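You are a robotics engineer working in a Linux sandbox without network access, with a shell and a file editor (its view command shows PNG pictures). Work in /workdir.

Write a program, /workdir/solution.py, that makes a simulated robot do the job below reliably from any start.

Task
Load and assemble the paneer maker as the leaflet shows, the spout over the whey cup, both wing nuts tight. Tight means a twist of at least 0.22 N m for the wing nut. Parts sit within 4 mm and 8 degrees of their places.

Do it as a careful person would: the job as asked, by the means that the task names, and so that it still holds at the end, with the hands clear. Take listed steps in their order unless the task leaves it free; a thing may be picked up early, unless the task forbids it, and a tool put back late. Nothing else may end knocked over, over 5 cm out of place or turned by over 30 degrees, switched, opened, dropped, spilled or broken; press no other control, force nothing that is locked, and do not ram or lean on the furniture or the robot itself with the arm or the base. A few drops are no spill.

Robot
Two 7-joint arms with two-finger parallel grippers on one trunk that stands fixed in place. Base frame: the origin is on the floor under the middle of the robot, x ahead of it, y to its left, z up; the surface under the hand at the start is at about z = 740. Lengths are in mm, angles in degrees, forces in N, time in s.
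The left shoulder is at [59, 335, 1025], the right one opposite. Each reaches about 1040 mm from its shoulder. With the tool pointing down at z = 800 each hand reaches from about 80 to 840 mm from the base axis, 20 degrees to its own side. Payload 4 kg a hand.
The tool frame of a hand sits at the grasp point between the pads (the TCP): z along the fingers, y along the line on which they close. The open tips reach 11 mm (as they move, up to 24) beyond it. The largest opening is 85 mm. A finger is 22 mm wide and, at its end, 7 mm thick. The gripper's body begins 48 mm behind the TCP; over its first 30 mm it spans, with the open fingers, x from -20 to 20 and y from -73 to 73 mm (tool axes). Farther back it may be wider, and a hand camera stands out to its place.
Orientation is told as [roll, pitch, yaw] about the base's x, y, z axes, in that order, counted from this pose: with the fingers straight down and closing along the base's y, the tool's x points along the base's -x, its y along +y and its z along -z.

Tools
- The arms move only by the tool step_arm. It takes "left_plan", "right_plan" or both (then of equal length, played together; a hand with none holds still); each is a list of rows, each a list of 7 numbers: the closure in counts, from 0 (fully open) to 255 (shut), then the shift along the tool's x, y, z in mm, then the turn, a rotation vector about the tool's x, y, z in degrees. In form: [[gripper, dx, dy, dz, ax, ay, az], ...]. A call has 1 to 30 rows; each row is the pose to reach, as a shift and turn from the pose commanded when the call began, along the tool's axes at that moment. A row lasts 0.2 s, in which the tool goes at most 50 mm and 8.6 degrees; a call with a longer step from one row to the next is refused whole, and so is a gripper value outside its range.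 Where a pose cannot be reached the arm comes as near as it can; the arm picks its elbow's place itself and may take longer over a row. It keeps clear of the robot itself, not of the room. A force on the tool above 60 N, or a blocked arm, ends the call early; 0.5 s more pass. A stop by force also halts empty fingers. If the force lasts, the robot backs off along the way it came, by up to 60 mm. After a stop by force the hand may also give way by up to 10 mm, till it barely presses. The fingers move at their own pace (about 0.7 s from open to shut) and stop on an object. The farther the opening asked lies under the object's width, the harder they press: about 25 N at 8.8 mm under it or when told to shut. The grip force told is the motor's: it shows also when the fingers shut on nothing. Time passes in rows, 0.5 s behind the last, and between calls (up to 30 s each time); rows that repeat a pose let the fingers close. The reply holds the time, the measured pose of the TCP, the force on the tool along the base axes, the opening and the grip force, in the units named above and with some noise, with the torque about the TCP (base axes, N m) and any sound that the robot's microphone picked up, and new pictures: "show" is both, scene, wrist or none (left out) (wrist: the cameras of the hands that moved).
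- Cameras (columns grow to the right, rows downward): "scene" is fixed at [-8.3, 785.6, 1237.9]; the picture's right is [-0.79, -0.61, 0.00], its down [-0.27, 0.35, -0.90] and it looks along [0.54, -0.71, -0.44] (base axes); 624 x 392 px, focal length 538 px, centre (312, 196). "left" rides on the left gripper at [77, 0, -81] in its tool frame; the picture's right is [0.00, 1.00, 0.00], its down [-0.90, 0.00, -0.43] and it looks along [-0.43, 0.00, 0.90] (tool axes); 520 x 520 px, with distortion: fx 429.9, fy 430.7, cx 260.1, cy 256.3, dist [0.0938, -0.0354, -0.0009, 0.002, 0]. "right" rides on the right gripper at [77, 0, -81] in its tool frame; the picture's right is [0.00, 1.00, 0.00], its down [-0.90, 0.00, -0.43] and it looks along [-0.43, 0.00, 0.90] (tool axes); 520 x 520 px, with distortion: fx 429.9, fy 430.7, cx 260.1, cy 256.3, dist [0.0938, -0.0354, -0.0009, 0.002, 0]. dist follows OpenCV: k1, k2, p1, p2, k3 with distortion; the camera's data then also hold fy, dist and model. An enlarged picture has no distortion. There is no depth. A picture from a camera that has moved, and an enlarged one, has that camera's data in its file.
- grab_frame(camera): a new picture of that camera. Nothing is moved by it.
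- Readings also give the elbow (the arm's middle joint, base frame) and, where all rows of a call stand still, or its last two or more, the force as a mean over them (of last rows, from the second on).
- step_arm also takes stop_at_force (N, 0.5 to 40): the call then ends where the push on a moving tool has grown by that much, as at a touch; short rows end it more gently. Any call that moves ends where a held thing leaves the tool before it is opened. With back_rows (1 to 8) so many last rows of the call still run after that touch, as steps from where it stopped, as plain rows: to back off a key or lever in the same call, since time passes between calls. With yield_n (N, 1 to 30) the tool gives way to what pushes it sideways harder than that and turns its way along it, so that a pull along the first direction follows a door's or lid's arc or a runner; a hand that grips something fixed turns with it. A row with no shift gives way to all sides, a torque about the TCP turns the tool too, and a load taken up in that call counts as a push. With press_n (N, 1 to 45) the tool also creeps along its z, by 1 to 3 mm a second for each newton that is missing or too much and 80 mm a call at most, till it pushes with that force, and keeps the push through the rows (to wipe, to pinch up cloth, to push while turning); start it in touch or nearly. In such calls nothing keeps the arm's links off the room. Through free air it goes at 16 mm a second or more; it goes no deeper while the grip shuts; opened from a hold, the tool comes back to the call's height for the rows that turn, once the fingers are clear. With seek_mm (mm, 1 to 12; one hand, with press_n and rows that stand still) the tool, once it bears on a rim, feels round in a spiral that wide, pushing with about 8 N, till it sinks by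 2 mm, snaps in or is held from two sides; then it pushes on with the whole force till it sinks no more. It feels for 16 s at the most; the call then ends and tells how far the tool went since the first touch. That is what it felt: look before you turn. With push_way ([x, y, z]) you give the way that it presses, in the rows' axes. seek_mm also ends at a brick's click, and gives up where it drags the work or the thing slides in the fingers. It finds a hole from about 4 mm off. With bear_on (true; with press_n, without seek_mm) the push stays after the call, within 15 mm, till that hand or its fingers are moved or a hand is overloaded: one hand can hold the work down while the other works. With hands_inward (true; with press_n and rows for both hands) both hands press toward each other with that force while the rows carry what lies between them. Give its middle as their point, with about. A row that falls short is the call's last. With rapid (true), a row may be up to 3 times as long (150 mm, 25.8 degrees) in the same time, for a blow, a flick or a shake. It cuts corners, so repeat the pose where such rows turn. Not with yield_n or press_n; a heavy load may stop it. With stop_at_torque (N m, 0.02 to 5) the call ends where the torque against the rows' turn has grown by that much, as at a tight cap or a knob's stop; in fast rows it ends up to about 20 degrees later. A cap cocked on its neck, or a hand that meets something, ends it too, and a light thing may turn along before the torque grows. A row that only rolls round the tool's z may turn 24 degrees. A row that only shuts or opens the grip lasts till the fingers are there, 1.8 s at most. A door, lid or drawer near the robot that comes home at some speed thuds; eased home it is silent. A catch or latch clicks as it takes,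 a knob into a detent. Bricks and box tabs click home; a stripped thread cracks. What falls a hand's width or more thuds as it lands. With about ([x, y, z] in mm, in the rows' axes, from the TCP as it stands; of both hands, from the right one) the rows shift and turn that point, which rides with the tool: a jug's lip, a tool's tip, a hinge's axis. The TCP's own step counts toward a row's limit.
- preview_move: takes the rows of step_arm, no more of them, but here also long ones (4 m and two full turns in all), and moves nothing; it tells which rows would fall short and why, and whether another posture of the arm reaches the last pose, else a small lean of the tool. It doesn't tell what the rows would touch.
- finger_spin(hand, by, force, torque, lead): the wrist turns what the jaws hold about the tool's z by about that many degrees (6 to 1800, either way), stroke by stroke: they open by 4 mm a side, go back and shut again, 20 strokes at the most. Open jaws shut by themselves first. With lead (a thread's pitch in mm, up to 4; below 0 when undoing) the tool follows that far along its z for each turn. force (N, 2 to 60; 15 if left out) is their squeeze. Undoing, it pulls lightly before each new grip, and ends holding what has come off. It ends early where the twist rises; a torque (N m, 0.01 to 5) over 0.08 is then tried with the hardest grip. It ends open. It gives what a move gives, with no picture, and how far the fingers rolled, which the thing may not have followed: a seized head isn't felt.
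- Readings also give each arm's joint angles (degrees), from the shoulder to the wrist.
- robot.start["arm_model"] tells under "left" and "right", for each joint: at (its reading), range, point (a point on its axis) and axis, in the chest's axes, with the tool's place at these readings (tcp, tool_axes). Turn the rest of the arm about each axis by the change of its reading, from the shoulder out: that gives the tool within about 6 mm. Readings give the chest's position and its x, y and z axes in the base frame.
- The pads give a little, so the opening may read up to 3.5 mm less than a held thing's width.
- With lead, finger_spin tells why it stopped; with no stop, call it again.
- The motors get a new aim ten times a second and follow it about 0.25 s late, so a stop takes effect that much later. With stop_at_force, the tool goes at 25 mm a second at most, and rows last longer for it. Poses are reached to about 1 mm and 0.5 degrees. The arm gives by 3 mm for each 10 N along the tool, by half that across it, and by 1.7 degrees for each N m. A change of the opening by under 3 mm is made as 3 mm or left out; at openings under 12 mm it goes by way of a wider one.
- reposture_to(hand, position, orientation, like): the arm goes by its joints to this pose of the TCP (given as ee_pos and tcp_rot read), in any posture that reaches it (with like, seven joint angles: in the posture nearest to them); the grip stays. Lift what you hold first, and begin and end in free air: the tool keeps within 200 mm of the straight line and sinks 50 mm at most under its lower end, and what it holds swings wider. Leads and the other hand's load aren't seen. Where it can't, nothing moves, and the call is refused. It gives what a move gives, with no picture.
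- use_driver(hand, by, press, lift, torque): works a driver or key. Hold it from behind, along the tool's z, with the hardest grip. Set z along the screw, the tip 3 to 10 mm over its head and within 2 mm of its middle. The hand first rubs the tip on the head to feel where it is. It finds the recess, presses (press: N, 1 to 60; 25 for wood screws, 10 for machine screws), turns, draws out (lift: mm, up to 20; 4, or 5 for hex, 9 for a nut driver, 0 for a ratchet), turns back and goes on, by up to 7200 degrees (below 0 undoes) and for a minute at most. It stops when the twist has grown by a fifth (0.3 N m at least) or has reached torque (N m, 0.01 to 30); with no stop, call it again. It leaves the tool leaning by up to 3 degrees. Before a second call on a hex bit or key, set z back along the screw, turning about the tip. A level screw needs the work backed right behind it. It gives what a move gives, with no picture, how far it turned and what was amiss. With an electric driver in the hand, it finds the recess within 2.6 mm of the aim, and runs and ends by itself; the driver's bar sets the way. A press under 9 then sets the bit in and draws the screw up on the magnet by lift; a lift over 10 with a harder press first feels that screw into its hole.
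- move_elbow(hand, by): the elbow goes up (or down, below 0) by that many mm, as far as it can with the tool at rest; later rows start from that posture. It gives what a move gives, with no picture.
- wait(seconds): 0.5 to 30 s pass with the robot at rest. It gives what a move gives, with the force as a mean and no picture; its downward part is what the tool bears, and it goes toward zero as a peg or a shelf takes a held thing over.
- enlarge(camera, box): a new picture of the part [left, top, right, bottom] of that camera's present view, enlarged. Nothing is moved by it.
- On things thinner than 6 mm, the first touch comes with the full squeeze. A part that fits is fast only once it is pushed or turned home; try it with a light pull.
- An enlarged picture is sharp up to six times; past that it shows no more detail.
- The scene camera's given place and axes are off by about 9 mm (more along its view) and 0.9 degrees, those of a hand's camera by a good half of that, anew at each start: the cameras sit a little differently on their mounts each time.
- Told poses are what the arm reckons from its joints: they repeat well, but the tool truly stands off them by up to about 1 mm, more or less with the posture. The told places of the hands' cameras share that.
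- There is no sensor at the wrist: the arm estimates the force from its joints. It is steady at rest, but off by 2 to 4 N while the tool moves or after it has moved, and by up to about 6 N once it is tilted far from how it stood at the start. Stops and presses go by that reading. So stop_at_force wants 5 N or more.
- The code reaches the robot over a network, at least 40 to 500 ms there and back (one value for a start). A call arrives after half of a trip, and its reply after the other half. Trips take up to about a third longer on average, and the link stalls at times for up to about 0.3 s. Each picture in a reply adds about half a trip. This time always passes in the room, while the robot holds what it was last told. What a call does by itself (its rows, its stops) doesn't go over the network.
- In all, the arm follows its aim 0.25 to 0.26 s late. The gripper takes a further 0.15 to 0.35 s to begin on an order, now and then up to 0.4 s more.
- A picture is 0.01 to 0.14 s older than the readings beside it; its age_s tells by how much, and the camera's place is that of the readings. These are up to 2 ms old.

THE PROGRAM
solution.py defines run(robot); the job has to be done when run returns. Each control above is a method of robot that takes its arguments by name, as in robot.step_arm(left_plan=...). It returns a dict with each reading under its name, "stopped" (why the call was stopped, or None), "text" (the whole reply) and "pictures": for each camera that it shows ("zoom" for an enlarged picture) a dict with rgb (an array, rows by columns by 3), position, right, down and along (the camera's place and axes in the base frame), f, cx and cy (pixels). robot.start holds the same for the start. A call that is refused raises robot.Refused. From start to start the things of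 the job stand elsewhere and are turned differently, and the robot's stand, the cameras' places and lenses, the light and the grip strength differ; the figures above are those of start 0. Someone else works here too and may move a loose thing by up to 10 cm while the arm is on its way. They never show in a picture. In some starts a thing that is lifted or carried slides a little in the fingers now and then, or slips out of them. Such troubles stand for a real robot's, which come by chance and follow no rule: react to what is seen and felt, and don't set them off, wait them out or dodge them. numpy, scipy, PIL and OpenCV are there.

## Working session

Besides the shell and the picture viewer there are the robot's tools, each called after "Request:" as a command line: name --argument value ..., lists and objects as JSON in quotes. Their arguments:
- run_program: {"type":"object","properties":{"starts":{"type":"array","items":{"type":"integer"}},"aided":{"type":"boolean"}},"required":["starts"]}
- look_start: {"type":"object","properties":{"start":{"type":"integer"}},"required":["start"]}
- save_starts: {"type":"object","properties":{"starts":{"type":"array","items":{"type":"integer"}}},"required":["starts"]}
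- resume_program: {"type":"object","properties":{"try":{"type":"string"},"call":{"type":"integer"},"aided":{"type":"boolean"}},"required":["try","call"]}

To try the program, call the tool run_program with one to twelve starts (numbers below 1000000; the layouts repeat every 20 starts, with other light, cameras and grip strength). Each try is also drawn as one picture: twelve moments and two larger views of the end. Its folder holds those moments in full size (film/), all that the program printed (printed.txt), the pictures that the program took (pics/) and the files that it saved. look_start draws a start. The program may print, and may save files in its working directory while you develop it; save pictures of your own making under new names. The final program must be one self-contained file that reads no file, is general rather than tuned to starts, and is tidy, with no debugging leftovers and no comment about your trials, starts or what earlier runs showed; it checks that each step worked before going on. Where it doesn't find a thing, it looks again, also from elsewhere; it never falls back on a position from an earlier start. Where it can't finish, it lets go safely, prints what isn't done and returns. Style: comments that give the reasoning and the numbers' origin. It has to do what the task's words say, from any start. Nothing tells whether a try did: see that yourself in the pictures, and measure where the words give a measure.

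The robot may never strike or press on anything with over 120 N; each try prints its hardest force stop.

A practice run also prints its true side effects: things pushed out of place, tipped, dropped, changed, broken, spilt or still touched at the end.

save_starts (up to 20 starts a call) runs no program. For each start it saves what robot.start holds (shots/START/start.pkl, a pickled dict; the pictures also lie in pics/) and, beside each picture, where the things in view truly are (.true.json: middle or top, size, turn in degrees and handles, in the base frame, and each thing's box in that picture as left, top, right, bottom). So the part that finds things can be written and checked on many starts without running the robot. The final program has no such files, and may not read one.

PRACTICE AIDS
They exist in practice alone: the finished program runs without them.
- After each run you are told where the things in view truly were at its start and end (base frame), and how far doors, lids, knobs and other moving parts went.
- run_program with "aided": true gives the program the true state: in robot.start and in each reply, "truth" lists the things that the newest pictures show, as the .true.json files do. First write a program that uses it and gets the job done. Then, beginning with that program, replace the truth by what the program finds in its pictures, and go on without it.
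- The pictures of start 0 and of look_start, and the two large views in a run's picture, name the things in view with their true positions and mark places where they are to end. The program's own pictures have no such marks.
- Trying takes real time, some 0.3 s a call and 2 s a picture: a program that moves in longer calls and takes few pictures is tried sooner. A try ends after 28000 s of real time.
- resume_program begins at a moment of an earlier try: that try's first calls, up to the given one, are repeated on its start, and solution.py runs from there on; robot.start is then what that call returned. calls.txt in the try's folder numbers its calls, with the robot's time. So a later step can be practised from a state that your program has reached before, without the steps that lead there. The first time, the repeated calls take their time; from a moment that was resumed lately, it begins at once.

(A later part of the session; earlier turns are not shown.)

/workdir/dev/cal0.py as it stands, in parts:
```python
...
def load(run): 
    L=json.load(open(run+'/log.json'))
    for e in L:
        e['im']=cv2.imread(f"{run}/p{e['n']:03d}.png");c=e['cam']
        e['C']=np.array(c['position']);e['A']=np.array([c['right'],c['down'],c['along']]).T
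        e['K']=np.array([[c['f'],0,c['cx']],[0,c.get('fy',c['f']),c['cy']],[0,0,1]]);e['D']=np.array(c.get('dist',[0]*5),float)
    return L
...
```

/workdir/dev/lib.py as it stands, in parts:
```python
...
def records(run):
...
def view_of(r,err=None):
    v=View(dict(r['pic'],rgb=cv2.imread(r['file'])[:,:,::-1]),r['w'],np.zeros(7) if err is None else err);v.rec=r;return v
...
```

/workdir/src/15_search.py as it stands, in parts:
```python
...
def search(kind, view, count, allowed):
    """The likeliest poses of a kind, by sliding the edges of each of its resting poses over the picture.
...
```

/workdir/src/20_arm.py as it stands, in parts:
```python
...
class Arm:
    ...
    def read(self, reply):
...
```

```bash
cd /workdir && cat src/15_search.py src/20_arm.py src/30_calib.py
```

```text
# ---------------------------------------------------------------- finding things in a picture

def direction_maps(view, shape, cell):
    """For eight directions, how strong an edge there is in or beside each cell of the picture."""
    xx, xy, yy = np.moveaxis(view.edge_field(shape), -1, 0)
    strength = (xx + yy) / (xx + yy + 9.0 ** 2)
    angle = np.arctan2(2 * xy, xx - yy)
    window = np.ones((cell + cell // 2 | 1,) * 2, np.uint8)
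    maps = np.array([cv2.dilate(strength * ramp(np.cos(angle - k * np.pi / 4), 0.5, 0.9), window)
                     [cell // 2::cell, cell // 2::cell] for k in range(8)])
    return maps - 0.8 * maps.mean(0)       # clutter has edges in all directions, and proves nothing


def search(kind, view, count, allowed):
    """The likeliest poses of a kind, by sliding the edges of each of its resting poses over the picture.
    allowed tells for places on the floor whether the thing can be there."""
    shape, floor = kind.shape, TABLE + 6 * (kind in PARTS)      # parts lie on the table or on a board
    scale = view.scale_at(view.at_height(view.centre * 0 + FRAME / 2, floor))
    cell = max(1, round(shape.step * scale))
    maps = direction_maps(view, shape, cell)
    size = maps.shape[1]
    maps = np.pad(maps, ((0, 0), (size, size), (size, size)))
    pixels = np.dstack(np.meshgrid(*[np.arange(size) * cell + cell // 2] * 2))
    suits = cv2.resize(COLOURS[kind.colour](*np.moveaxis(view.tints, -1, 0)), (size, size), interpolation=cv2.INTER_AREA)
    suits = ramp(cv2.GaussianBlur(suits, (0, 0), 0.45 * shape.radius * scale / cell), 0.02, 0.15)
    places = view.at_height(np.dstack(np.meshgrid(*[np.arange(4, FRAME, 8)] * 2)).reshape(-1, 2), floor + 8)
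    suits *= cv2.resize(allowed(places).reshape(FRAME // 8, -1).astype(np.float32), (size, size))
    heights = [floor - carry(rest, shape.skin - shape.middle)[:, 2].min() for rest in kind.rests]

    def resting(index, pixel):
        return shift(view.at_height(pixel, heights[index])) @ kind.rests[index] @ shift(-shape.middle)

    # A thing looks different across a wide picture, so each tile of some 17 degrees gets its own edges.
    best, which = np.zeros((size, size), np.float32), np.zeros((size, size), int)
    cuts = np.linspace(0, size, int(np.ceil(FRAME / view.focal / 0.3)) + 1).astype(int)
    for (top, bottom), (left, right) in itertools.product(itertools.pairwise(cuts), repeat=2):
        tile = np.s_[top:bottom, left:right]
        if suits[tile].max() < 0.5:
            continue
        centre = np.average(pixels[tile].reshape(-1, 2), 0, suits[tile].ravel())
        for index in range(len(kind.rests)):
            pose = resting(index, centre)
            points, ways = shape.edges(carry(inverse(pose), view.eye))
            start = view.project(carry(pose, points))
            along = unit(view.project(carry(pose, points + 0.1 * ways)) - start)
            some = distinct(start, along, 1.5 * cell)
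            doubled = 2 * np.arctan2(along[:, 1], along[:, 0])
            directions = np.round(doubled * 4 / np.pi + 4).astype(int) % 8
            offsets = np.round((start - centre) / cell).clip(-size, size).astype(int) + size
            # The edges along the thing and those across it must both be there.
            lengthwise = np.cos(doubled - np.angle(np.exp(1j * doubled[some]).sum())) > 0
            score = 1.0
            for group in (some[lengthwise[some]], some[~lengthwise[some]]):
                group = group[::len(group) // 32 + 1]
                total = sum(maps[k, top + y:bottom + y, left + x:right + x]
                            for k, (x, y) in zip(directions[group].tolist(), offsets[group].tolist()))
                score = score * np.sqrt(np.maximum(total, 0) / max(len(group), 1))
            which[tile][score > best[tile]] = index
            best[tile] = np.maximum(best[tile], score)
    best *= suits
    found = []
    while len(found) < count and best.max() > 0.12:
        row, column = np.unravel_index(best.argmax(), best.shape)
        found.append(Thing(kind, resting(which[row, column], pixels[row, column]), float(best.max())))
        cv2.circle(best, (int(column), int(row)), int(0.6 * shape.radius * scale / cell), 0, -1)
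    return found


def colour_match(thing, view, others=()):
    """The share of the pixels under a thing that have its colour."""
    middle, radius = thing.middle, thing.shape.radius
    grid = np.dstack(np.meshgrid(*[np.linspace(-1, 1, 30)] * 2)).reshape(-1, 2)
    pixels = view.project(middle) + grid * radius * view.scale_at(middle)
    rays, distance = view.rays(pixels), length(middle - view.eye)
    back = inverse(thing.pose)
    hit = thing.shape.blocks(carry(back, view.eye + rays * (distance + 2 * radius)), carry(back, view.eye))
    hit &= view.shows(view.eye + rays * (distance - radius / 2), others)
    return float(COLOURS[thing.kind.colour](*sample(view.tints, pixels[None])[0][hit].T).mean()) if hit.any() else 0.0


def overlap(one, other):
    """How deep two things seem to stick in each other."""
    if length(one.middle - other.middle) > one.shape.radius + other.shape.radius:
        return 0.0
    return -min(one.distance(other.skin).min(), other.distance(one.skin).min())


def share_place(one, other):
    """Whether two sightings are too close to be different parts."""
    if BAR in (one.kind, other.kind):
        return overlap(one, other) > 4
    radii = [np.abs(t.shape.skin[:, 1]).max() if t.kind is not DISH else 46 for t in (one, other)]
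    return length((one.middle - other.middle)[:2]) < 0.7 * sum(radii)


def sightings(kind, view_sets, blockers, allowed):
    """Things of a kind in the pictures, best first. Each set of pictures is from one camera; each place is
    searched in the picture that has it most in the middle, and checked in all others of that set."""
    everything = [view for views in view_sets for view in views]
    found = []
    for views in view_sets:
        for view in views:
            def here(places):
                off = np.array([np.linalg.norm(other.project(places) - (FRAME / 2, FRAME / 2 - 40), axis=1)
                                / other.focal for other in everything])
                return allowed(places) & view.shows(places, blockers) & (off[everything.index(view)] < off.min(0) + 0.05)
            found += [(thing, views) for thing in search(kind, view, kind.count + 2, here)]
    found = sorted(found, key=lambda pair: -pair[0].score)[:2 * kind.count + 6]
    for thing, views in found:
        views = [view for view in views if view.shows(thing.skin[::3], blockers).mean() > 0.5]
        spread = (10, 10, 5, 15, 15, 15) if kind in PARTS else (15, 15, 3, 0.1, 0.1, 5)
        thing.score = 0.0
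        if views:
            thing.pose, score = fit(kind.shape, thing.pose, views, 2 + 2 * kind.shape.step, spread, others=blockers)
            thing.score = score * max(colour_match(thing, view, blockers) for view in views)
    return sorted((thing for thing, _ in found), key=lambda thing: -thing.score)

# ---------------------------------------------------------------- the arms

UPPER_ARM, FOREARM, WRIST_TO_TCP = 420.8, 314.3, 309.5    # from the told arm model
SHOULDER = np.array([60.0, 330.0, 1025.0])                # the left one
# Joint ranges to plan in: inside the told ones, and off the stretched elbow and wrist.
JOINT_LOW = np.array([-150, -60, -1, 20, -125, 14, -158])
JOINT_HIGH = np.array([150, 110, 1, 140, 125, 110, 158])
FULL_OPENING = 85.2


def between(start, end, extra_roll=0.0, step=45.0, step_angle=8.0):
    """Poses on the straight way; the tool's z swings the short way while it rolls evenly."""
    lean = swing(start[:3, 2], end[:3, 2])
    rest = inverse(turn(lean) @ start) @ end
    roll = heading(rest[:2, 0]) + extra_roll
    way = end[:3, 3] - start[:3, 3]
    count = int(np.ceil(max(length(way) / step, np.hypot(length(lean), roll) / step_angle, 1)))
    poses = []
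    for part in np.arange(1, count + 1) / count:
        pose = turn(lean * part) @ start @ turn(roll * part * EZ)
        pose[:3, 3] = start[:3, 3] + way * part
        poses.append(pose)
    return poses


class Arm:
    """One arm with its gripper and camera."""

    def __init__(self, robot, side):
        self.robot, self.side = robot, side
        self.sign = 1 if side == "left" else -1
        self.shoulder = SHOULDER * [1, self.sign, 1]
        self.camera_error = np.zeros(7)
        self.offset = np.zeros(3)      # from the told TCP to the one that the camera's place implies
        self.closure = 0.0
        self.read(robot.start)
        self.aim = self.pose

    def read(self, reply):
        self.reply = reply
        self.stopped = reply.get("stopped")
        if self.side + "_ee_pos" in reply:
            pose = shift(reply[self.side + "_ee_pos"] + self.offset)
            pose[:3, :3] = Rotation.from_euler("xyz", reply[self.side + "_tcp_rot"], degrees=True).as_matrix()
            self.pose = pose @ FINGERS_DOWN
            self.opening = reply[self.side + "_gripper_width"]
            self.squeeze = reply[self.side + "_gripper_force"]
            self.force = np.array(reply[self.side + "_wrist_force"], float)
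            self.torque = np.array(reply[self.side + "_ft_torque"], float)
            self.joints = np.array(reply[self.side + "_joint angles"], float)
        return reply

    def posture(self, poses):
        """Joint angles for these tool poses with the elbow straight up (third joint at zero)."""
        mirror = np.diag([1.0, self.sign, 1.0, 1.0])
        poses = mirror @ np.asarray(poses).reshape(-1, 4, 4) @ mirror
        wrist = poses[:, :3, 3] - WRIST_TO_TCP * poses[:, :3, 2] - SHOULDER
        around = np.arctan2(wrist[:, 1], wrist[:, 0])
        bend = ((wrist ** 2).sum(1) - UPPER_ARM ** 2 - FOREARM ** 2) / (2 * UPPER_ARM * FOREARM)
        elbow = np.arccos(np.clip(bend, -1, 1))
        lift = (np.arctan2(np.hypot(wrist[:, 0], wrist[:, 1]), wrist[:, 2])
                - np.arctan2(FOREARM * np.sin(elbow), UPPER_ARM + FOREARM * np.cos(elbow)))
        forearm = Rotation.from_euler("ZY", np.column_stack([around, lift + elbow])).as_matrix()
        hand = forearm.transpose(0, 2, 1) @ poses[:, :3, :3] * [-1, -1, 1]
        return np.degrees(np.column_stack([
            -around, lift, np.zeros(len(poses)), elbow, np.arctan2(hand[:, 1, 2], hand[:, 0, 2]),
            np.arccos(np.clip(hand[:, 2, 2], -1, 1)), np.arctan2(hand[:, 2, 1], -hand[:, 2, 0])]))

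    def reaches(self, poses):
        joints = self.posture(poses)
        return ((joints > JOINT_LOW) & (joints < JOINT_HIGH)).all(1)

    def way(self, start, end, **steps):
        """The straight way, rolling round the side that the last joint allows; None if there is none."""
        for extra_roll in (0, -360, 360):
            poses = between(start, end, extra_roll, **steps)
            joints = self.posture([start] + poses)
            inside = (joints[1:] > JOINT_LOW - 6) & (joints[1:] < JOINT_HIGH + 4)
            if inside.all() and np.abs(np.diff(joints, axis=0)).max() < 60:
                return poses
        return None

    def play(self, poses, **options):
        """Go through the poses. Returns False if the robot stopped on the way."""
        for first in range(0, len(poses), 21):     # 21 rows stay under a half turn
            part = poses[first:first + 21]
            steps = inverse(self.aim) @ np.array(part)
            rows = np.column_stack([np.full(len(part), self.closure), steps[:, :3, 3], turn_vector(steps)])
            self.read(self.robot.step_arm(**{self.side + "_plan": rows.round(3).tolist()}, **options))
            miss = inverse(part[-1]) @ self.pose
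            if not self.stopped and (length(miss[:3, 3]) > 6 or "out of reach" in self.reply["text"]):
                self.stopped = "fell short"
            self.aim = self.pose if self.stopped else part[-1]
            if self.stopped:
                return False
        return True

    def move(self, pose, step=45.0, step_angle=8.0, **options):
        return self.play(between(self.aim, pose, 0, step, step_angle), **options)

    def set_opening(self, width, wait=True):
        self.closure = float(np.clip(round(255 * (1 - width / FULL_OPENING)), 0, 255))
        if wait:
            self.play([self.aim])

    def reposture(self, pose):
        """Go by the joints to the elbow-up posture at this pose. Returns False if the robot finds no way."""
        angles = Rotation.from_matrix((pose @ FINGERS_DOWN)[:3, :3]).as_euler("xyz", degrees=True)
        try:
            self.read(self.robot.reposture_to(hand=self.side, position=(pose[:3, 3] - self.offset).tolist(),
                                              orientation=angles.tolist(), like=self.posture(pose)[0].tolist()))
        except self.robot.Refused:
            return False
        self.aim = self.pose if self.stopped else pose
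        return not self.stopped

    def look(self, point=None, radius=None):
        """A picture, whole or round a point. Always an enlarged one, as these have no distortion."""
        box = [0, 0, FRAME, FRAME]
        if point is not None:
            error = self.camera_error
            local = carry(inverse(self.pose @ MOUNT @ shift(error[:3]) @ turn(error[3:6])), point)
            depth = max(local[2], 1.0)
            half = np.clip(FOCAL * radius / depth, FRAME / 12, FRAME / 2)     # sharp up to six times
            middle = np.clip(FRAME / 2 + FOCAL * local[:2] / depth, half, FRAME - half)
            box = [int(round(v)) for v in (*(middle - half), *(middle + half))]
        picture = self.robot.enlarge(camera=self.side, box=box)["pictures"]["zoom"]
        return View(picture, self.opening, self.camera_error)


# ---------------------------------------------------------------- calibration

CLEAR_HEIGHT = 1060.0     # TCP height that clears posts (212 over the table) and leaflet (275)


def aimed_at(target, direction, distance, roll):
    """The tool pose whose camera looks at the target along a direction."""
    camera = turn(swing(-EZ, direction)) @ turn(roll * EZ) @ FINGERS_DOWN @ turn(90 * EZ)
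    camera[:3, 3] = target - distance * unit(direction)
    return camera @ inverse(MOUNT)


def match_features(views, least):
    """Image directions (points, views, 2) of the features that at least so many views share; NaN: unseen."""
    sift, matcher = cv2.SIFT_create(1200, enable_precise_upscale=True), cv2.BFMatcher()
    pixels, marks = [], []
    for view in views:
        keys, described = sift.detectAndCompute(cv2.cvtColor(view.rgb, cv2.COLOR_RGB2GRAY), None)
        pixels.append(np.array([key.pt for key in keys]))
        marks.append(described)
    tracks = {}
    for i, j in itertools.combinations(range(len(views)), 2):
        if min(len(pixels[i]), len(pixels[j])) < 2:
            continue
        for best, second in matcher.knnMatch(marks[i], marks[j], k=2):
            if best.distance > 0.7 * second.distance:
                continue
            a, b = (i, best.queryIdx), (j, best.trainIdx)
            across = unit(np.cross(views[i].rays(pixels[i][a[1]]), views[j].rays(pixels[j][b[1]])))
            if abs(across @ (views[i].eye - views[j].eye)) < 25:     # true rays pass close by each other
                joined = tracks.get(a, frozenset([a])) | tracks.get(b, frozenset([b]))
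                tracks.update(dict.fromkeys(joined, joined))
    tracks = [t for t in set(tracks.values()) if len(t) == len(dict(t)) >= least]
    seen = np.full((len(tracks), len(views), 2), np.nan)
    for row, track in zip(seen, tracks):
        for i, k in track:
            row[i] = (pixels[i][k] - views[i].centre) / views[i].told_focal
    return seen


def adjust_camera(views, least=3, focal=1e-3):
    """Bundle adjustment. Returns the error of the camera's told place, and the features' places."""
    seen = match_features(views, least)
    told = np.array([view.told for view in views])
    # The mount is off by some 5 mm and 0.5 degrees; single poses by a twentieth of that.
    spread = np.r_[[5.0] * 3, [0.5] * 3, focal, ([0.2] * 3 + [0.03] * 3) * len(views)]

    def misses(x):
        shown = ~np.isnan(seen[..., 0])
        cameras = told @ np.array([shift(e[:3]) @ turn(e[3:]) for e in x[:6] + x[7:].reshape(-1, 6)])
        axes, eyes = cameras[:, :3, :3], cameras[:, :3, 3]
        flat = np.nan_to_num(seen) / (1 + x[6] / 100)
        rays = unit(np.einsum("vij,nvj->nvi", axes, np.dstack([flat, np.ones(shown.shape)])))
        across = (np.eye(3) - rays[..., None] * rays[..., None, :]) * shown[..., None, None]
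        points = np.linalg.solve(across.sum(1) + 1e-9 * np.eye(3), np.einsum("nvij,vj->ni", across, eyes)[..., None])[..., 0]
        local = np.einsum("vji,nvj->nvi", axes, points[:, None] - eyes)
        return FOCAL * (local[..., :2] / local[..., 2:] - flat) * shown[..., None], points

    x = np.zeros(len(spread))
    for limit in (30, 3, 1, 0.6):      # pixels; good features miss by 0.2
        if len(seen) >= 20:
            seen = seen[np.abs(misses(x)[0]).max((1, 2)) < limit]
        if len(seen) < 20:
            raise Setback("too few features to calibrate the camera")
        shown = ~np.isnan(seen)
        x = least_squares(lambda x: np.r_[misses(x)[0][shown] / 0.3, x / spread], x,
                          x_scale=spread, loss="soft_l1", f_scale=3, max_nfev=12).x
    return x[:7], misses(x)[1]


def calibration_poses(arm, target, count):
    """Reachable poses high over the work that look at the target in the most different ways."""
    outward = heading(target - arm.shoulder * [1, 0.5, 1])
    poses = np.array([aimed_at(target, level(outward + side) - np.tan(np.radians(down)) * EZ, distance, roll)
                      for side, down, distance, roll in itertools.product(
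                          (-36, -18, 0, 18, 36), (30, 45, 60), (380, 460), range(0, 360, 20))])
    joints = arm.posture(poses)
    poses = poses[arm.reaches(poses) & (poses[:, 2, 3] > CLEAR_HEIGHT) & (np.abs(joints[:, 4]) < 100)
                  & (arm.sign * poses[:, 1, 3] > -150) & (joints[:, 0] < 55)]
    if len(poses) < count:
        raise Setback("the leaflet is out of sight")
    apart = np.linalg.norm(poses[:, None, :3, :3] - poses[None, :, :3, :3], axis=(2, 3))
    apart += np.linalg.norm(poses[:, None, :3, 3] - poses[None, :, :3, 3], axis=2) / 200
    chosen = [int(apart.sum(1).argmax())]
    while len(chosen) < count:
        chosen.append(int(apart[chosen].min(0).argmax()))
    return sorted(poses[chosen], key=lambda pose: arm.posture(pose)[0, 6])


def calibrate(arm):
    """Find how the camera sits on the hand, from the leaflet's print. Returns points of the leaflet."""
    # Two looks across the table show roughly where the leaflet stands.
    views = []
    for y in (190, 90):
        arm.reposture(shift(520, arm.sign * y, 1120) @ turn(-arm.sign * y / 10 * EZ) @ turn(-25 * EY) @ FINGERS_DOWN @ turn(-arm.sign * 30 * EZ))
        views.append(arm.look())
    target = np.median(adjust_camera(views, 2)[1], 0)
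    for pose in calibration_poses(arm, target, 6)[::-1]:
        if arm.reposture(pose):
            views.append(arm.look())
    arm.camera_error, points = adjust_camera(views)
    return points


def leaflet_from(points):
    """The leaflet, from points of its print: it lies in their plane and stands on the table."""
    points = points[points[:, 2] > TABLE + 25]
    trios = points[np.random.default_rng(0).integers(len(points), size=(200, 3))]
    normals = unit(np.cross(trios[:, 1] - trios[:, 0], trios[:, 2] - trios[:, 0]))
    near = np.abs(normals @ points.T - (normals * trios[:, 0]).sum(1, keepdims=True)) < 3
    points = points[near[(near.sum(1) * normals.any(1)).argmax()]]
    middle = points.mean(0)
    normal = np.linalg.svd(points - middle, full_matrices=False)[2][2]
    normal *= np.sign(normal[2])
    right = unit(np.cross(EZ, normal))
    up = np.cross(normal, right)
    pose = shift(middle + right * np.percentile((points - middle) @ right, (1, 99)).mean()
                 + up * (TABLE - middle[2]) / up[2])
    pose[:3, :3] = np.column_stack([right, up, normal])
    return Thing(LEAFLET, pose)


def parking(arm):
    return shift(310, arm.sign * 400, 1100) @ turn(180 * EZ) @ FINGERS_DOWN
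```

```bash
cd /workdir && cat dev/rec.py dev/x0.py dev/x1.py dev/x2.py dev/lib.py dev/t3.py; cat tmp/a.py tmp/b.py
```

```text
# ======== DEV ONLY
import pickle,time
class Rec:
    """wraps the robot: logs calls, keeps truth"""
    def __init__(s,robot,quiet=False):
        s._r=robot;s.start=robot.start;s.Refused=robot.Refused;s.truth=robot.start.get('truth');s.n=0;s.f=open('calls_full.txt','w');s.pics=[];s.w={k:robot.start.get(k+'_gripper_width',85) for k in('left','right')};s.tag='';s.t=0
    def __getattr__(s,name):
        fn=getattr(s._r,name)
        def call(**kw):
            s.n+=1
            brief={k:(v if not k.endswith('_plan') else (len(v),v[-1])) for k,v in kw.items()}
            try: r=fn(**kw)
            except s.Refused as e:
                print(s.n,'REFUSED',name,brief,e);print('##',s.n,name,brief,'REFUSED',e,file=s.f,flush=True);raise
            if r.get('truth'): s.truth=r['truth']
            s.t=r.get('t',s.t)
            for k in s.w: s.w[k]=r.get(k+'_gripper_width',s.w[k])
            side='left' if 'left' in str(kw.get('hand',''))+str(kw.get('camera',''))+' '.join(kw) else 'right'
            other='right' if side=='left' else 'left'
            print('##',s.n,name,brief,'=>',' | '.join(l.replace(side+'_','') for l in r['text'].split('\n') if not l.startswith((other,'chest',side+'_elbow',side+' joints allow'))),file=s.f,flush=True)
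            for c,P in (r.get('pictures') or {}).items():
                d={k:v for k,v in P.items() if k!='rgb'}
                with open('views.pkl','ab') as f: pickle.dump(dict(n=s.n,cam=kw.get('camera',c),zoom=c=='zoom',w=s.w.get(kw.get('camera',c),85),tag=s.tag,truth=r.get('truth'),pic={k:v for k,v in d.items() if k!='jpg'}),f)
            return r
        return call
    def things(s,name): return [t for t in s.truth if t['name']==name]
np.set_printoptions(suppress=True,precision=2,linewidth=170)
def setup(robot):
    import sys
    sys.stdout=open('out.txt','w',buffering=1)
    robot=Rec(robot)
    L,R=Arm(robot,'left'),Arm(robot,'right')
    L.camera_error=np.array(EL);R.camera_error=np.array(ER)
    return robot,L,R
def down(x,yaw): return shift(x)@turn(yaw*EZ)@FINGERS_DOWN
def go(A,P):
    w=A.way(A.aim,P)
    if w is None: print('no way',A.posture(P));raise Setback()
    assert A.play(w),A.stopped
def say(A,t): print(t,'n',A.robot.n,'pos',A.pose[:3,3],'F',A.force,'M',A.torque,'w',A.opening,'g',A.squeeze,A.stopped,A.reply.get('sound',''))
def measure(A,shape,T,yaw=180,h=230):
    X=carry(T,shape.middle);V=[]
    for d in(-22,22):
        go(A,aimed_at(X,-EZ+np.tan(np.radians(d))*EY,h,yaw));V.append(A.look(X,shape.radius*1.3))
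    T,s=fit(shape,T,V,4);T,s=fit(shape,T,V,1);print('fit',s,T[:3,3],T[:3,2],T[:3,0]);return T
EL=[1.521, -1.381, -6.297, 0.129, -0.001, -0.319, 0.0]
ER=[-1.002, -1.212, 5.003, 0.259, -0.363, -0.349, 0.0]
def run(robot):
    robot,L,R=setup(robot)
    A=R;N=SHAPES['nut']
    A.move(shift(0,0,120)@A.aim);A.reposture(down([430,-290,950],150))
    V=[]
    for d in([-.2,-.4,-1],[-.5,0.1,-1]):
        go(A,aimed_at(np.array([434,-300,760.]),d,230,180));V.append(A.look(np.array([434,-300,760.]),32))
    T,s=max([fit(N,shift(435,-300,749)@turn(a*EZ),V,5) for a in range(0,180,20)],key=lambda r:r[1]);print(s,T)
    yaw=heading(T[:,0])+90
    yaw=min((yaw,yaw+180),key=lambda y:abs(A.posture(down(T[:3,3],y))[0,6]))
    G=down(T[:3,3]+[-.8,0,1+5+tip_reach(40)],yaw)
    A.set_opening(52);go(A,shift(0,0,40)@G);A.move(G,step=10);A.set_opening(0);say(A,'shut');A.move(shift(0,0,270)@G)
    H=inverse(G)@T
    v=A.look(carry(A.pose@H,N.middle),35);T2,s=fit(N,v.tool@H,[v],3);print(s,H,inverse(v.tool)@T2)
    H=inverse(v.tool)@T2
    B=shift(469.4,31.8,738.7)@turn(169.4*EZ)@shift(0,-.9,0)
    tip=carry(B,[80,26,212]);V=[]
    for y in(140,240):
        go(A,down(tip+[0,0,75],y));V.append(A.look(tip-10*EZ,25))
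    P,s=fit(POST_TIP,shift(tip),V,3,(5,5,5,.01,.01,.01));print(s,tip,P[:3,3]);tip=P[:3,3]
    U=shift(tip)@turn(heading((A.aim@H)[:,0])*EZ)
    A.move(shift(0,0,3)@U@inverse(H))
    for i in range(2):
        v=A.look(tip,30);d=(U@inverse(H))[:3,3]-v.tool[:3,3];print(d);d[2]=0
        A.move(shift(d)@A.aim)
    A.move(shift(0,0,-14)@A.aim,step=.7,stop_at_force=6);say(A,'touch');v=A.look(tip,30);print((v.tool@H)[:3,3]-tip)
    A.set_opening(50);A.look(tip,30);robot.wait(seconds=3);A.look(tip,30)
    for i in range(5):
        A.read(robot.finger_spin(hand='right',by=-1*0+(360 if i==0 else 1800),lead=1.25,force=15,torque=0.3));print(A.reply['text']);v=A.look(tip,30);print((v.tool@H)[:3,3]-tip);print(robot.things('wing nut'))
def run(robot):
    robot,L,R=setup(robot)
    for A in (L,R):
        P=A.aim.copy();P[2,3]=1120;A.move(P);A.reposture(parking(A))
    A=L;X=np.array([474,343,758.])
    A.set_opening(66);G=down([474,343,753+tip_reach(52)],180)
    go(A,shift(0,0,60)@G);A.move(G,step=10)
    for w in(53,52.3,52,51.6,51.3,51,50.6,50.3,50,49,47):
        A.set_opening(w);A.play([A.aim]*2);say(A,'ask %s'%w);A.move(shift(0,0,5)@G);A.look(X,45);print(robot.things('cake of curd')[0]);A.move(G,step=2);A.set_opening(60)
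    A.set_opening(0);A.play([A.aim]*5);say(A,'shut');A.look(X,45);A.set_opening(70);A.look(X,45);print(robot.things('cake of curd')[0])
    A.move(shift(0,0,120)@G)
    D=np.array([[0.7498761699042596, 0.6289238345880099, 0.20528161168704714, 611.252968273574], [-0.64388416260437, 0.7650804564523153, 0.008067236328824789, 418.03210166322043], [-0.15198327196434044, -0.13822700691916132, 0.9786696989286942, 750.9503220391305], [0.0, 0.0, 0.0, 1.0]]);D[:3,3]-=[.2,-.4,1.2]
    A.set_opening(16)
    G=D@shift(0,44.7,DISH_FLOOR+1.5+24)@FINGERS_DOWN
    G=min((G,G@turn(180*EZ)),key=lambda g:abs(A.posture(g)[0,6]))
    go(A,shift(0,0,120)@G);A.move(G@shift(0,0,-20));A.move(G,step=3,stop_at_force=8);A.look();A.set_opening(0);say(A,'dish');A.look();A.move(shift(0,0,60)@G,step=10);A.look();print(robot.things('drip dish'));robot.wait(seconds=20);A.look();print(robot.things('drip dish'))
    A.move(G,step=5,stop_at_force=6);A.set_opening(16);A.move(shift(0,0,100)@G)
import glob,pickle,os,re,sys,json,time
exec(''.join(open(f).read() for f in sorted(glob.glob('/workdir/src/*.py'))))
np.set_printoptions(suppress=True,precision=2,linewidth=170)
def records(run):
    out=[]
    with open(run+'/views.pkl','rb') as f:
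        while True:
            try: out.append(pickle.load(f))
            except EOFError: break
    files=[f for f in sorted(glob.glob(run+'/pics/*.png'),key=lambda f:int(os.path.basename(f).split('_')[0])) if not os.path.basename(f).startswith('000')]
    if len(files)!=len(out): print('count',len(files),len(out))
    for r,f in zip(out,files): r['file']=f
    return out
def view_of(r,err=None):
    v=View(dict(r['pic'],rgb=cv2.imread(r['file'])[:,:,::-1]),r['w'],np.zeros(7) if err is None else err);v.rec=r;return v
def run_of(i): return glob.glob(f'/workdir/runs/00[678]_start{i}')[0]
def cal_of(run):
    f=run+'/cal.pkl'
    f='/workdir/tmp/cal_'+os.path.basename(run)+'.pkl'
    if not os.path.exists(f):
        R=records(run);out={}
        for side in('left','right'):
            V=[view_of(r) for r in R if r['tag']=='cal' and r['cam']==side]
            out[side]=adjust_camera(V);out[side+'f']=adjust_camera(V,focal=1)[0]
        pickle.dump(out,open(f,'wb'))
    return pickle.load(open(f,'rb'))
def views_of(i,tag,side=None):
    run=run_of(i);c=cal_of(run)
    return [view_of(r,c[r['cam']][0]) for r in records(run) if r['tag']==tag and side in(None,r['cam'])]
def truth_of(i): return json.load(open(f'/workdir/shots/{i%20}/pics/000_scene.true.json'))['things']
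def plane_pic(v,T,xr,yr,k,step=10):
    xs=np.arange(xr[0],xr[1],1/k);ys=np.arange(yr[1],yr[0],-1/k)
    P=np.dstack([*np.meshgrid(xs,ys),np.zeros((len(ys),len(xs)))]);uv=v.project(carry(T,P)).astype('f4')
    im=cv2.remap(v.rgb[:,:,::-1],uv[...,0],uv[...,1],cv2.INTER_CUBIC)
    for x in range(int(np.ceil(xr[0]/step))*step,xr[1],step):
        for y in range(int(np.ceil(yr[0]/step))*step,yr[1],step):
            cv2.circle(im,(int((x-xr[0])*k),int((yr[1]-y)*k)),1,(255,255,0),-1)
        if x%(2*step)==0:cv2.putText(im,str(x),(int((x-xr[0])*k)-8,10),0,.35,(0,255,255))
    for y in range(int(np.ceil(yr[0]/step))*step,yr[1],step): cv2.putText(im,str(y),(0,int((yr[1]-y)*k)+3),0,.35,(0,255,255))
    return im
def hcat(ims):
    H=max(i.shape[0] for i in ims);return np.hstack([cv2.copyMakeBorder(i,0,H-i.shape[0],0,4,0) for i in ims])
def vcat(ims):
    W=max(i.shape[1] for i in ims);return np.vstack([cv2.copyMakeBorder(i,0,4,0,W-i.shape[1],0) for i in ims])
def grid(ims,c): return vcat([hcat(ims[i:i+c]) for i in range(0,len(ims),c)])
def draw(v,items,size=None,text='',crop=None):
    k=1 if size is None else size/520
    im=cv2.resize(v.rgb[:,:,::-1],None,fx=k,fy=k,interpolation=cv2.INTER_CUBIC if k>1 else cv2.INTER_AREA)
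    for shape,pose in items:
        P,_=shape.edges(carry(inverse(pose),v.eye));P=carry(pose,P)
        for u in (v.project(P)+.5)*k-.5:
            if (abs(u)<3000).all(): cv2.circle(im,tuple((u*16).astype(int)),12,(255,0,255),-1,cv2.LINE_AA,4)
    cv2.putText(im,text,(3,14),0,.45,(0,255,255),1);return im
def tune(make,params,names,sets,step=.2,n=3):
    "coordinate search of dims. sets: [(pose,views)]"
    params=dict(params)
    def sc(p):
        sh=make(**p);r=[fit(sh,T,V,.6) for T,V in sets];return np.mean([x[1] for x in r]),[(x[0],s[1]) for x,s in zip(r,sets)]
    best,sets=sc(params)
    for st in (step*2,step,step/2)[:n]:
        for nm in names:
            b=params[nm]
            for d in (-3,-2,-1,1,2,3):
                if b+d*st<0<=b: continue
                s,ss=sc(dict(params,**{nm:b+d*st}))
                if s>best+1e-4: best=s;params[nm]=round(b+d*st,2);new=ss
            _,sets=sc(params)
    return params,round(best,3),sets
def run(robot):
    import sys
    sys.stdout=open('out.txt','w',buffering=1)
    robot=Rec(robot)
    L,R=Arm(robot,'left'),Arm(robot,'right')
    for A in (L,R):
        P=A.aim.copy();P[2,3]=1120;A.move(P);A.reposture(parking(A))
    B=shift(468,32,740)@turn(169*EZ)
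    def shots(A,X,dirs,items,dist=330):
        for az,down in dirs:
            c=[aimed_at(np.array(X,float),unit(level(az)*np.cos(np.radians(down))-np.sin(np.radians(down))*EZ),dist,r) for r in range(0,360,15)]
            c=[p for p in c if A.reaches(p)[0] and p[2,3]>(990 if abs(X[1])<100 else 880)]
            if not c: print('none',X,az,down);continue
            p=min(c,key=lambda p:p[2,2]+abs(A.posture(p)[0,6])/1000)
            A.move(shift(0,0,max(0,1060-A.aim[2,3]))@A.aim);A.reposture(shift(0,0,max(0,1060-p[2,3]))@p);A.move(p)
            for tag,x,rad in items: robot.tag=tag;A.look(np.array(x,float),rad)
    for A in (R,):
        robot.tag='cal';calibrate(A)
        if A is L:
            shots(A,[480,330,760],[(0,85),(30,50),(90,55)],[('dish',[606,411,759],72),('disc',[378,370,754],34),('cake',[474,343,758],34),('hoop',[561,238,781],50),('follower',[451,232,768],38),('mat',[480,330,750],220)],380)
        else:
            shots(A,[450,-260,760],[(0,85),(20,50),(-90,60),(90,55)],[('cup',[344,-166,762],30),('spring',[399,-175,765],22),('seat',[464,-231,754],18),('washer',[510,-348,752],18),('nut',[366,-258,758],26),('bar',[580,-236,757],110),('board',[450,-260,750],200)],330)
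            p1,p2=carry(B,[[80,26,0],[-80,26,0]])
            shots(A,[468,10,870],[(60,35),(100,40),(80,60),(20,50)],[('base',[468,20,830],170),('ped',[468,32,780],85),('tip1',p1+197*EZ,25),('tip2',p2+197*EZ,25),('sh1',p1+140*EZ,25)],380)
            robot.tag='fingers'
            A.reposture(aimed_at(np.array([450,-260,750.]),-EZ,260,180))
            for w in (85,70,55,40,25,10): A.set_opening(w);A.look()
            A.set_opening(85)
        A.move(shift(0,0,max(0,1060-A.aim[2,3]))@A.aim);A.reposture(parking(A))
exec(open('dev/lib.py').read())
cv2.setNumThreads(1)
TR=pickle.load(open('tmp/truth_all.pkl','rb'))
def one(i):
    c=cal_of(run_of(i));L=leaflet_from(np.vstack([c['left'][1],c['right'][1]]))
    VS=[views_of(i,'survey',s) for s in('left','right')];out={};t=time.time()
    for K in FIXTURES: out[K.name]=sightings(K,VS,[L],lambda p:(p[:,0]>330)&(abs(p[:,1])<500))
    bl=[L,out['base'][0]]
    al=lambda p:np.minimum(out['curd board'][0].distance(p),out['spring board'][0].distance(p))<70
    for K in PARTS:
        k=int(K not in(DISH,HOOP,FOLLOWER,DISC,CAKE));b=out[['curd board','spring board'][k]][0]
        out[K.name]=sightings(K,VS[k:k+1],bl,lambda p:b.distance(p)<70)
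    if i<2:print(time.time()-t)
    return {n:[(t.pose,t.score) for t in T] for n,T in out.items()}
import multiprocessing as mp
with mp.get_context('fork').Pool(2) as p: R=p.map(one,range(20),1)
pickle.dump(R,open('tmp/cands.pkl','wb'))
exec(open('dev/lib.py').read())
TR=pickle.load(open('tmp/truth_all.pkl','rb'));R=pickle.load(open('tmp/cands.pkl','rb'))
for K in FIXTURES[1:]+[NUT]: print(K.name,[[round(s,2) for p,s in R[i][K.name][:K.count+1]] for i in range(20)])
for K in [BASE]+PARTS:
    tp=[];fp=[]
    for i in range(20):
        C=[(Thing(K,p).middle,s) for p,s in R[i][K.name]]
        X=[np.array(t['centre']) for t in TR[i] if t['name'].endswith(K.name)]
        nm=lambda m:([t['name'][-5:] for t in TR[i] if length(m-t['centre'])<30]+['-'])[0]
        tp+=[(round(max([s for m,s in C if length(m-x)<8]+[0]),2),i) for x in X]
        fp+=[(round(s,2),i,nm(m)) for m,s in C if all(length(m-x)>25 for x in X)]
    print(K.name,'TP',sorted(tp)[:6],np.median([t[0] for t in tp]),'FP',sorted(fp)[-5:])
```

```bash
cd /workdir; ls runs | head -80; ls runs/014_start0; ls shots/0
```

```text
002_start0
003_start0
004_start0
005_start4
006_start0
006_start6
007_start1
007_start10
007_start2
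007_start3
007_start4
007_start5
007_start7
007_start8
007_start9
008_start11
008_start12
008_start13
008_start14
008_start15
008_start16
008_start17
008_start18
008_start19
009_start0
010_start0
011_start0
012_start0
013_start0
014_start0
calls.txt
calls_full.txt
film
film.png
out.txt
pics
printed.txt
solution.py
views.pkl
pics
start.pkl
```

View /workdir/start0/pics/000_scene.png

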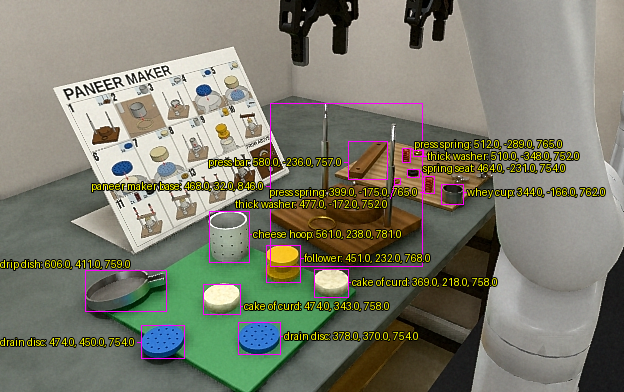

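```bash
cd /workdir && cat > tmp/d.py <<'E'
import pickle,numpy as np
TR=pickle.load(open('tmp/truth_all.pkl','rb'))
print(TR[0][0]);print(sorted(set(t['name'] for i in range(20) for t in TR[i])))
for i in range(20):
    f=lambda n:[t for t in TR[i] if t['name'].endswith(n)]
    b=f('base')[0];P=np.array([t['centre'] for t in TR[i] if t['name'] in('drip dish','drain disc','cake of curd','follower','cheese hoop')]);Q=np.array([t['centre'] for t in TR[i] if t['name'] in('press bar','press spring','spring seat','thick washer','wing nut','whey cup')])
    print(i,np.round(b['centre'][:2]),b.get('turn',b.get('turn_deg')),'L',P.min(0)[:2].round(),P.max(0)[:2].round(),'R',Q.min(0)[:2].round(),Q.max(0)[:2].round(),len(TR[i]))
E
python3 tmp/d.py; head -c 2500 runs/014_start0/calls_full.txt; cat runs/014_start0/printed.txt | tail -20
```

```text
{'name': 'paneer maker base', 'centre': [468.0, 32.0, 846.0], 'size': [210.0, 190.0, 212.0], 'yaw': 169.0, 'tilt': 0, 'foot_top_z': [740.0, 952.0]}
['cake of curd', 'cheese hoop', 'drain disc', 'drip dish', 'follower', 'paneer maker base', 'press bar', 'press spring', 'spring seat', 'thick washer', 'whey cup', 'wing nut']
0 [468.  32.] None L [369. 218.] [606. 450.] R [ 319. -354.] [ 580. -166.] 16
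1 [418.  60.] None L [322. 268.] [595. 485.] R [ 314. -292.] [ 630. -129.] 16
2 [491. -82.] None L [397. 124.] [675. 340.] R [ 392. -453.] [ 612. -311.] 16
3 [562. -78.] None L [462. 109.] [731. 337.] R [ 457. -440.] [ 762. -276.] 18
4 [645.  73.] None L [533. 246.] [815. 496.] R [ 539. -278.] [ 798. -120.] 16
5 [525. -13.] None L [360. 169.] [674. 413.] R [ 457. -401.] [ 662. -226.] 16
6 [ 693. -137.] None L [516.  58.] [824. 311.] R [ 508. -496.] [ 790. -334.] 16
7 [654. 107.] None L [476. 265.] [744. 503.] R [ 462. -296.] [ 760. -121.] 16
8 [427.  -3.] None L [334. 217.] [609. 458.] R [ 331. -355.] [ 623. -180.] 16
9 [526. -88.] None L [401. 105.] [666. 347.] R [ 366. -419.] [ 614. -267.] 16
10 [595. -44.] None L [484. 192.] [737. 412.] R [ 458. -380.] [ 761. -223.] 16
11 [552.   2.] None L [369. 154.] [671. 376.] R [ 362. -400.] [ 656. -225.] 16
12 [687. -13.] None L [528. 147.] [815. 397.] R [ 514. -401.] [ 784. -219.] 16
13 [541. -29.] None L [415. 164.] [664. 368.] R [ 409. -395.] [ 686. -222.] 16
14 [577.  16.] None L [458. 212.] [703. 452.] R [ 412. -291.] [ 713. -166.] 16
15 [597.   6.] None L [433. 209.] [707. 410.] R [ 505. -389.] [ 709. -227.] 16
16 [571.  59.] None L [410. 260.] [712. 508.] R [ 411. -290.] [ 712. -155.] 16
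17 [481. -33.] None L [394. 140.] [647. 392.] R [ 364. -361.] [ 658. -217.] 16
18 [661. -63.] None L [520. 105.] [792. 313.] R [ 525. -447.] [ 801. -279.] 16
19 [538. -50.] None L [372. 134.] [659. 388.] R [ 363. -397.] [ 663. -218.] 16
## 1 step_arm {'left_plan': (1, [0.0, 0.06, 0.0, -34.1, 0.0, -0.0, -0.0])} => t: 1.0 | ee_pos: [430.1, 161.6, 1120.3] | tcp_rot: [0.0, 0.0, 0.0] | wrist_force: [0.6, 0.4, 1.9] | ft_torque: [-0.13, -0.04, -0.06] | gripper_width: 85.2 | gripper_force: 0.0 | joint angles: [-8.4, 17.9, -46.7, 77.2, 12.9, 90.3, 143.2]
## 2 reposture_to {'hand': 'left', 'position': [310.0, 400.0, 1100.0], 'orientation': [0.0, 0.0, 180.0], 'like': [-15.642246457208728, -7.2291236364517335, 0.0, 103.24776715669125, -1.5990918064261463e-15, 83.98135647976048, 15.642246457208735]} => t: 8.6 | ee_pos: [310.0, 400.1, 1100.2] | tcp_rot: [0.0, -0.2, -179.8] | wrist_force: [1.8, 0.7, 0.0] | ft_torque: [0.01, 0.12, -0.04] | gripper_width: 85.2 | gripper_force: 0.0 | joint angles: [-20.0, -7.1, -3.4, 103.0, -0.4, 84.2, 16.4]
## 3 step_arm {'right_plan': (2, [0.0, 0.0, 0.0, -64.2, 0.0, 0.0, 0.0])} => t: 10.1 | ee_pos: [428.3, -167.6, 1120.8] | tcp_rot: [0.1, -0.2, 0.1] | wrist_force: [-1.1, 2.8, 1.2] | ft_torque: [-0.39, -0.07, -0.07] | gripper_width: 85.2 | gripper_force: 0.0 | joint angles: [-9.1, 16.8, -45.7, 78.0, 12.0, 89.8, 144.7]
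## 4 reposture_to {'hand': 'right', 'position': [310.0, -400.0, 1100.0], 'orientation': [0.0, 0.0, 180.0], 'like': [-15.642246457208728, -7.2291236364517335, 0.0, 103.24776715669125, -1.5990918064261463e-15, 83.98135647976048, 15.642246457208723]} => t: 17.7 | ee_pos: [309.7, -400.2, 1100.0] | tcp_rot: [0.2, 0.1, 179.9] | wrist_force: [1.1, 2.0, -0.4] | ft_torque: [-0.15, 0.25, 0.03] | gripper_width: 85.2 | gripper_force: 0.1 | joint angles: [-16.5, -7.4, -0.6, 103.3, 0.1, 83.9, 15.8]
## 5 step_arm {'left_plan': (1, [57.0, 0.0, 0.0, 0.0, 0.0, 0.0, 0.0])} => t: 19.4 | ee_pos: [310.2, 399.9, 1100.2] | tcp_rot: [0.0, -0.2, -179.8] | wrist_force: [1.3, 0.8, -0.6] | mean force: [1.2, 0.83, -0.63] | ft_torque: [-0.09, 0.04, 0.01] | gripper_width: 66.5 | gripper_force: 0.1 | joint angles: [-19.9, -7.0, -3.4, 103.0, -0.4, 84.2, 16.4]
## 6 step_arm {'left_plan': (8, [57.0, 164.0, 57.0, 266.503, 0.0, 0.0, 0.0])} => t: 22.3 | ee_pos: [473.6, 342.5, 833.3] | tcp_rot: [0.0, -0.3, -179.9] | wrist_force: [-0.9, 1.6, -1.3] | ft_torque: [-0.29, -0.21, 0.03] | gripper_width: 66.5 | gripper_force: 0.0 | joint angles: [-5.1, 31.1, -4.5, 109.7, 3.6, 39.6, -1.7]
## 7 step_arm {'left_plan': (6, [57.0, 0.0, 0.0, 60.0, 0.0, 0.0, 0.0])} => t: 24.6 | ee_pos: [474.4, 343.2, 773.1] | tcp_rot: [0.0, -0.2, -179.9] | wrist_force: [0.5, 1.8, -0.6] | ft_torque: [-0.34, 0.04, 0.29] | gripper_
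```

```bash
cd /workdir && grep -m2 enlarge runs/013_start0/calls_full.txt | cut -c1-500; cat dev/t2.py; cat > tmp/d.py <<'E'
exec(open('dev/lib.py').read())
TR=pickle.load(open('tmp/truth_all.pkl','rb'))
print([(t['yaw'],t['foot_top_z'][0]) for i in range(20) for t in TR[i] if t['name'].endswith('base')])
for run in ('runs/009_start0','runs/007_start4'):
    L=open(run+'/calls_full.txt').read().split('\n');last=None;P={}
    for l in L:
        m=re.match(r'## (\d+)',l)
        if not m: continue
        e=re.search(r'ee_pos: (\[.*?\])',l)
        if e: last=np.array(eval(e.group(1)))
        P[int(m.group(1))]=last
    prev=None
    for r in records(run):
        if P[r['n']] is prev: continue
        prev=P[r['n']];v=view_of(r);print(r['cam'],prev,v.tool[:3,3]-prev,v.tool[:3,2])
s=pickle.load(open('shots/0/start.pkl','rb'));print([j['range'] for j in s['arm_model']['left']['joints']])
E
python3 tmp/d.py
```

```text
## 4 enlarge {'camera': 'right', 'box': [204, 202, 326, 324]} => 4.27 times; it has an f, cx and cy of its own
## 6 enlarge {'camera': 'right', 'box': [204, 204, 326, 327]} => 4.24 times; it has an f, cx and cy of its own
def run(robot):
    import sys
    sys.stdout=open('out.txt','w',buffering=1)
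    robot=Rec(robot)
    L,R=Arm(robot,'left'),Arm(robot,'right')
    B=np.array(robot.things('paneer maker base')[0]['centre'])
    for A in (L,R):
        P=A.aim.copy();P[2,3]=1120;A.move(P);A.reposture(parking(A))
    for A in (L,R):
        robot.tag='cal'
        t=time.process_time();P=calibrate(A);print(A.side,A.camera_error,len(P),np.median(P,0),time.process_time()-t,robot.t)
        if abs(B[0]-418)<1:
            robot.tag='zoomtest';robot.wait(seconds=2);A.look()
            for b in ([200,200,300,300],[100,100,187,187],[330,120,417,207],[150,150,371,371],[130,270,217,357]): robot.enlarge(camera=A.side,box=b)
        robot.tag='survey'
        for x,y in ((640,120),(420,120),(420,380),(640,380)):
            A.reposture(aimed_at(np.array([x,y*A.sign,750.]),-EZ,440,180));A.look()
        robot.tag='base'
        out=heading(B-A.shoulder)
        for side in (-25,25):
            for down in (55,45,35):
                c=[aimed_at(B,level(out+side)-np.tan(np.radians(down))*EZ,420,r) for r in range(0,360,15)]
                c=[p for p in c if A.reaches(p)[0] and p[2,3]>1060]
                if c:
                    p=min(c,key=lambda p:p[2,2]);A.reposture(p);A.look(B,170);break
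        A.reposture(parking(A))
[(169.0, 740.0), (1.0, 740.0), (2.0, 740.0), (-75.0, 740.0), (-1.0, 740.0), (-82.0, 740.0), (16.0, 740.0), (89.0, 740.0), (-11.0, 740.0), (-177.0, 740.0), (-18.0, 740.0), (156.0, 740.0), (-87.0, 740.0), (69.0, 740.0), (149.0, 740.0), (-15.0, 740.0), (164.0, 740.0), (98.0, 740.0), (-1.0, 740.0), (83.0, 740.0)]
left [ 520.5  189.8 1119.9] [0.12 0.67 1.28] [ 0.4  -0.14 -0.91]
left [ 519.8   89.4 1119.5] [0.45 0.92 1.39] [ 0.42 -0.07 -0.91]
left [ 604.    27.1 1066.9] [0.19 0.58 1.19] [ 0.49  0.29 -0.82]
left [ 616.3  266.5 1190.2] [0.06 0.22 0.8 ] [ 0.72 -0.39 -0.57]
left [ 511.4   -0.2 1069.1] [0.19 0.78 0.84] [ 0.93  0.13 -0.35]
left [ 570.3  -17.2 1128.2] [ 0.2  -0.03  0.46] [ 0.64  0.67 -0.37]
left [ 565.4  360.1 1083.6] [0.19 0.76 1.  ] [ 0.33 -0.78 -0.53]
left [ 559.7  204.8 1169.1] [0.14 0.9  1.05] [ 0.48  0.13 -0.87]
left [ 420.9  330.  1029.5] [ 0.56 -0.11  1.49] [ 0.51 -0.01 -0.86]
left [350.5 255.1 991.5] [-0.08  0.33  1.58] [ 0.22  0.12 -0.97]
left [ 470.9  200.2 1003.8] [0.05 0.44 0.43] [ 0.11  0.18 -0.98]
right [ 520.1 -190.5 1120. ] [ 0.84  0.34 -0.18] [ 0.4   0.13 -0.91]
right [ 520.1  -89.4 1119.8] [ 0.96 -0.2  -0.11] [ 0.42  0.07 -0.91]
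right [ 585.6 -208.  1061.2] [ 0.7 -0.2 -0.5] [ 0.41  0.83 -0.37]
right [ 518.9   39.4 1105.3] [ 0.69  0.75 -0.2 ] [ 0.35 -0.19 -0.92]
right [ 658.9 -146.5 1139.4] [ 1.   -0.39 -0.7 ] [-0.04  0.62 -0.78]
right [ 545.7    0.5 1127.4] [ 0.99  0.05 -0.88] [ 0.74  0.25 -0.63]
right [ 575.3 -152.3 1099.1] [ 0.86  0.73 -0.54] [ 0.54  0.13 -0.83]
left [ 519.9  189.8 1120.1] [-0.75  0.05  0.97] [ 0.4  -0.14 -0.91]
left [ 520.3   90.2 1119.7] [-0.6  -0.    0.62] [ 0.42 -0.07 -0.91]
left [ 712.6   48.8 1105.1] [-0.63 -0.13  0.71] [ 0.51  0.43 -0.75]
left [ 797.    39.9 1068.4] [-0.54  0.16  0.55] [ 0.58  0.19 -0.79]
left [ 861.9  265.5 1124.9] [-0.82  0.07  1.31] [ 0.54 -0.61 -0.58]
left [ 766.1  276.3 1156.7] [-0.73  0.01  1.11] [ 0.74 -0.02 -0.67]
left [ 757.2    5.4 1130.5] [-0.9  -0.14  0.57] [ 0.82  0.45 -0.34]
left [ 762.6  347.4 1105.2] [-0.48  0.15  0.91] [ 0.34 -0.57 -0.75]
left [ 605.2  119.8 1084.2] [-0.74 -0.    0.48] [ 0.43 -0.   -0.9 ]
left [ 385.4  119.9 1083.3] [-0.85  0.48  1.65] [ 0.43 -0.   -0.9 ]
left [ 385.1  380.  1083.3] [-0.27 -0.16  0.69] [ 0.43  0.   -0.9 ]
left [ 605.8  379.5 1083.8] [-0.97 -0.08  0.89] [ 0.43 -0.   -0.9 ]
left [ 546.5  188.7 1122.8] [-0.31  0.09  1.23] [ 0.09 -0.14 -0.99]
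left [ 493.3   68.7 1122.5] [-0.25  0.09  1.12] [ 0.16  0.01 -0.99]
right [ 520.4 -190.3 1120. ] [-0.53  0.35 -0.4 ] [ 0.4   0.14 -0.91]
right [ 520.7  -89.6 1119.8] [-0.6   0.5   0.14] [ 0.42  0.06 -0.91]
right [ 692.5   32.8 1061. ] [-0.68  0.28  0.1 ] [ 0.35  0.07 -0.93]
right [ 771.8 -104.7 1088.2] [-0.55  0.13 -0.36] [ 0.3   0.64 -0.71]
right [ 767.1 -112.4 1082.5] [-0.79  0.1  -0.34] [ 0.71  0.3  -0.64]
right [ 731.4   66.4 1085.7] [-0.5  -0.07 -0.39] [ 0.72  0.1  -0.69]
right [ 729.1   11.3 1088.1] [-0.47  0.22 -0.23] [ 0.64 -0.29 -0.71]
right [ 761.1 -146.6 1061.4] [-0.51  0.6  -0.26] [ 0.29  0.19 -0.94]
right [ 605.7 -120.4 1083.9] [-0.7   0.44 -0.66] [ 0.44 -0.   -0.9 ]
right [ 384.7 -119.7 1084.4] [-0.41  0.18 -0.83] [ 0.43 -0.   -0.9 ]
right [ 385.5 -380.  1083.5] [-0.84  0.68 -0.42] [ 0.43  0.   -0.9 ]
right [ 605.8 -380.1 1083.5] [-0.89  0.73 -0.47] [ 0.43 -0.   -0.9 ]
right [ 495.1   51.3 1122.7] [-0.56  0.18 -0.11] [ 0.17 -0.01 -0.98]
right [ 568.1  -57.6 1122.8] [-0.68  0.44 -0.  ] [ 0.09  0.14 -0.99]Traceback (most recent call last):
  File "/workdir/tmp/d.py", line 16, in <module>
    s=pickle.load(open('shots/0/start.pkl','rb'));print([j['range'] for j in s['arm_model']['left']['joints']])
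                                                                             ~~~~~~~~~~~~~~~~~~~~~~^^^^^^^^^^
KeyError: 'joints'
```

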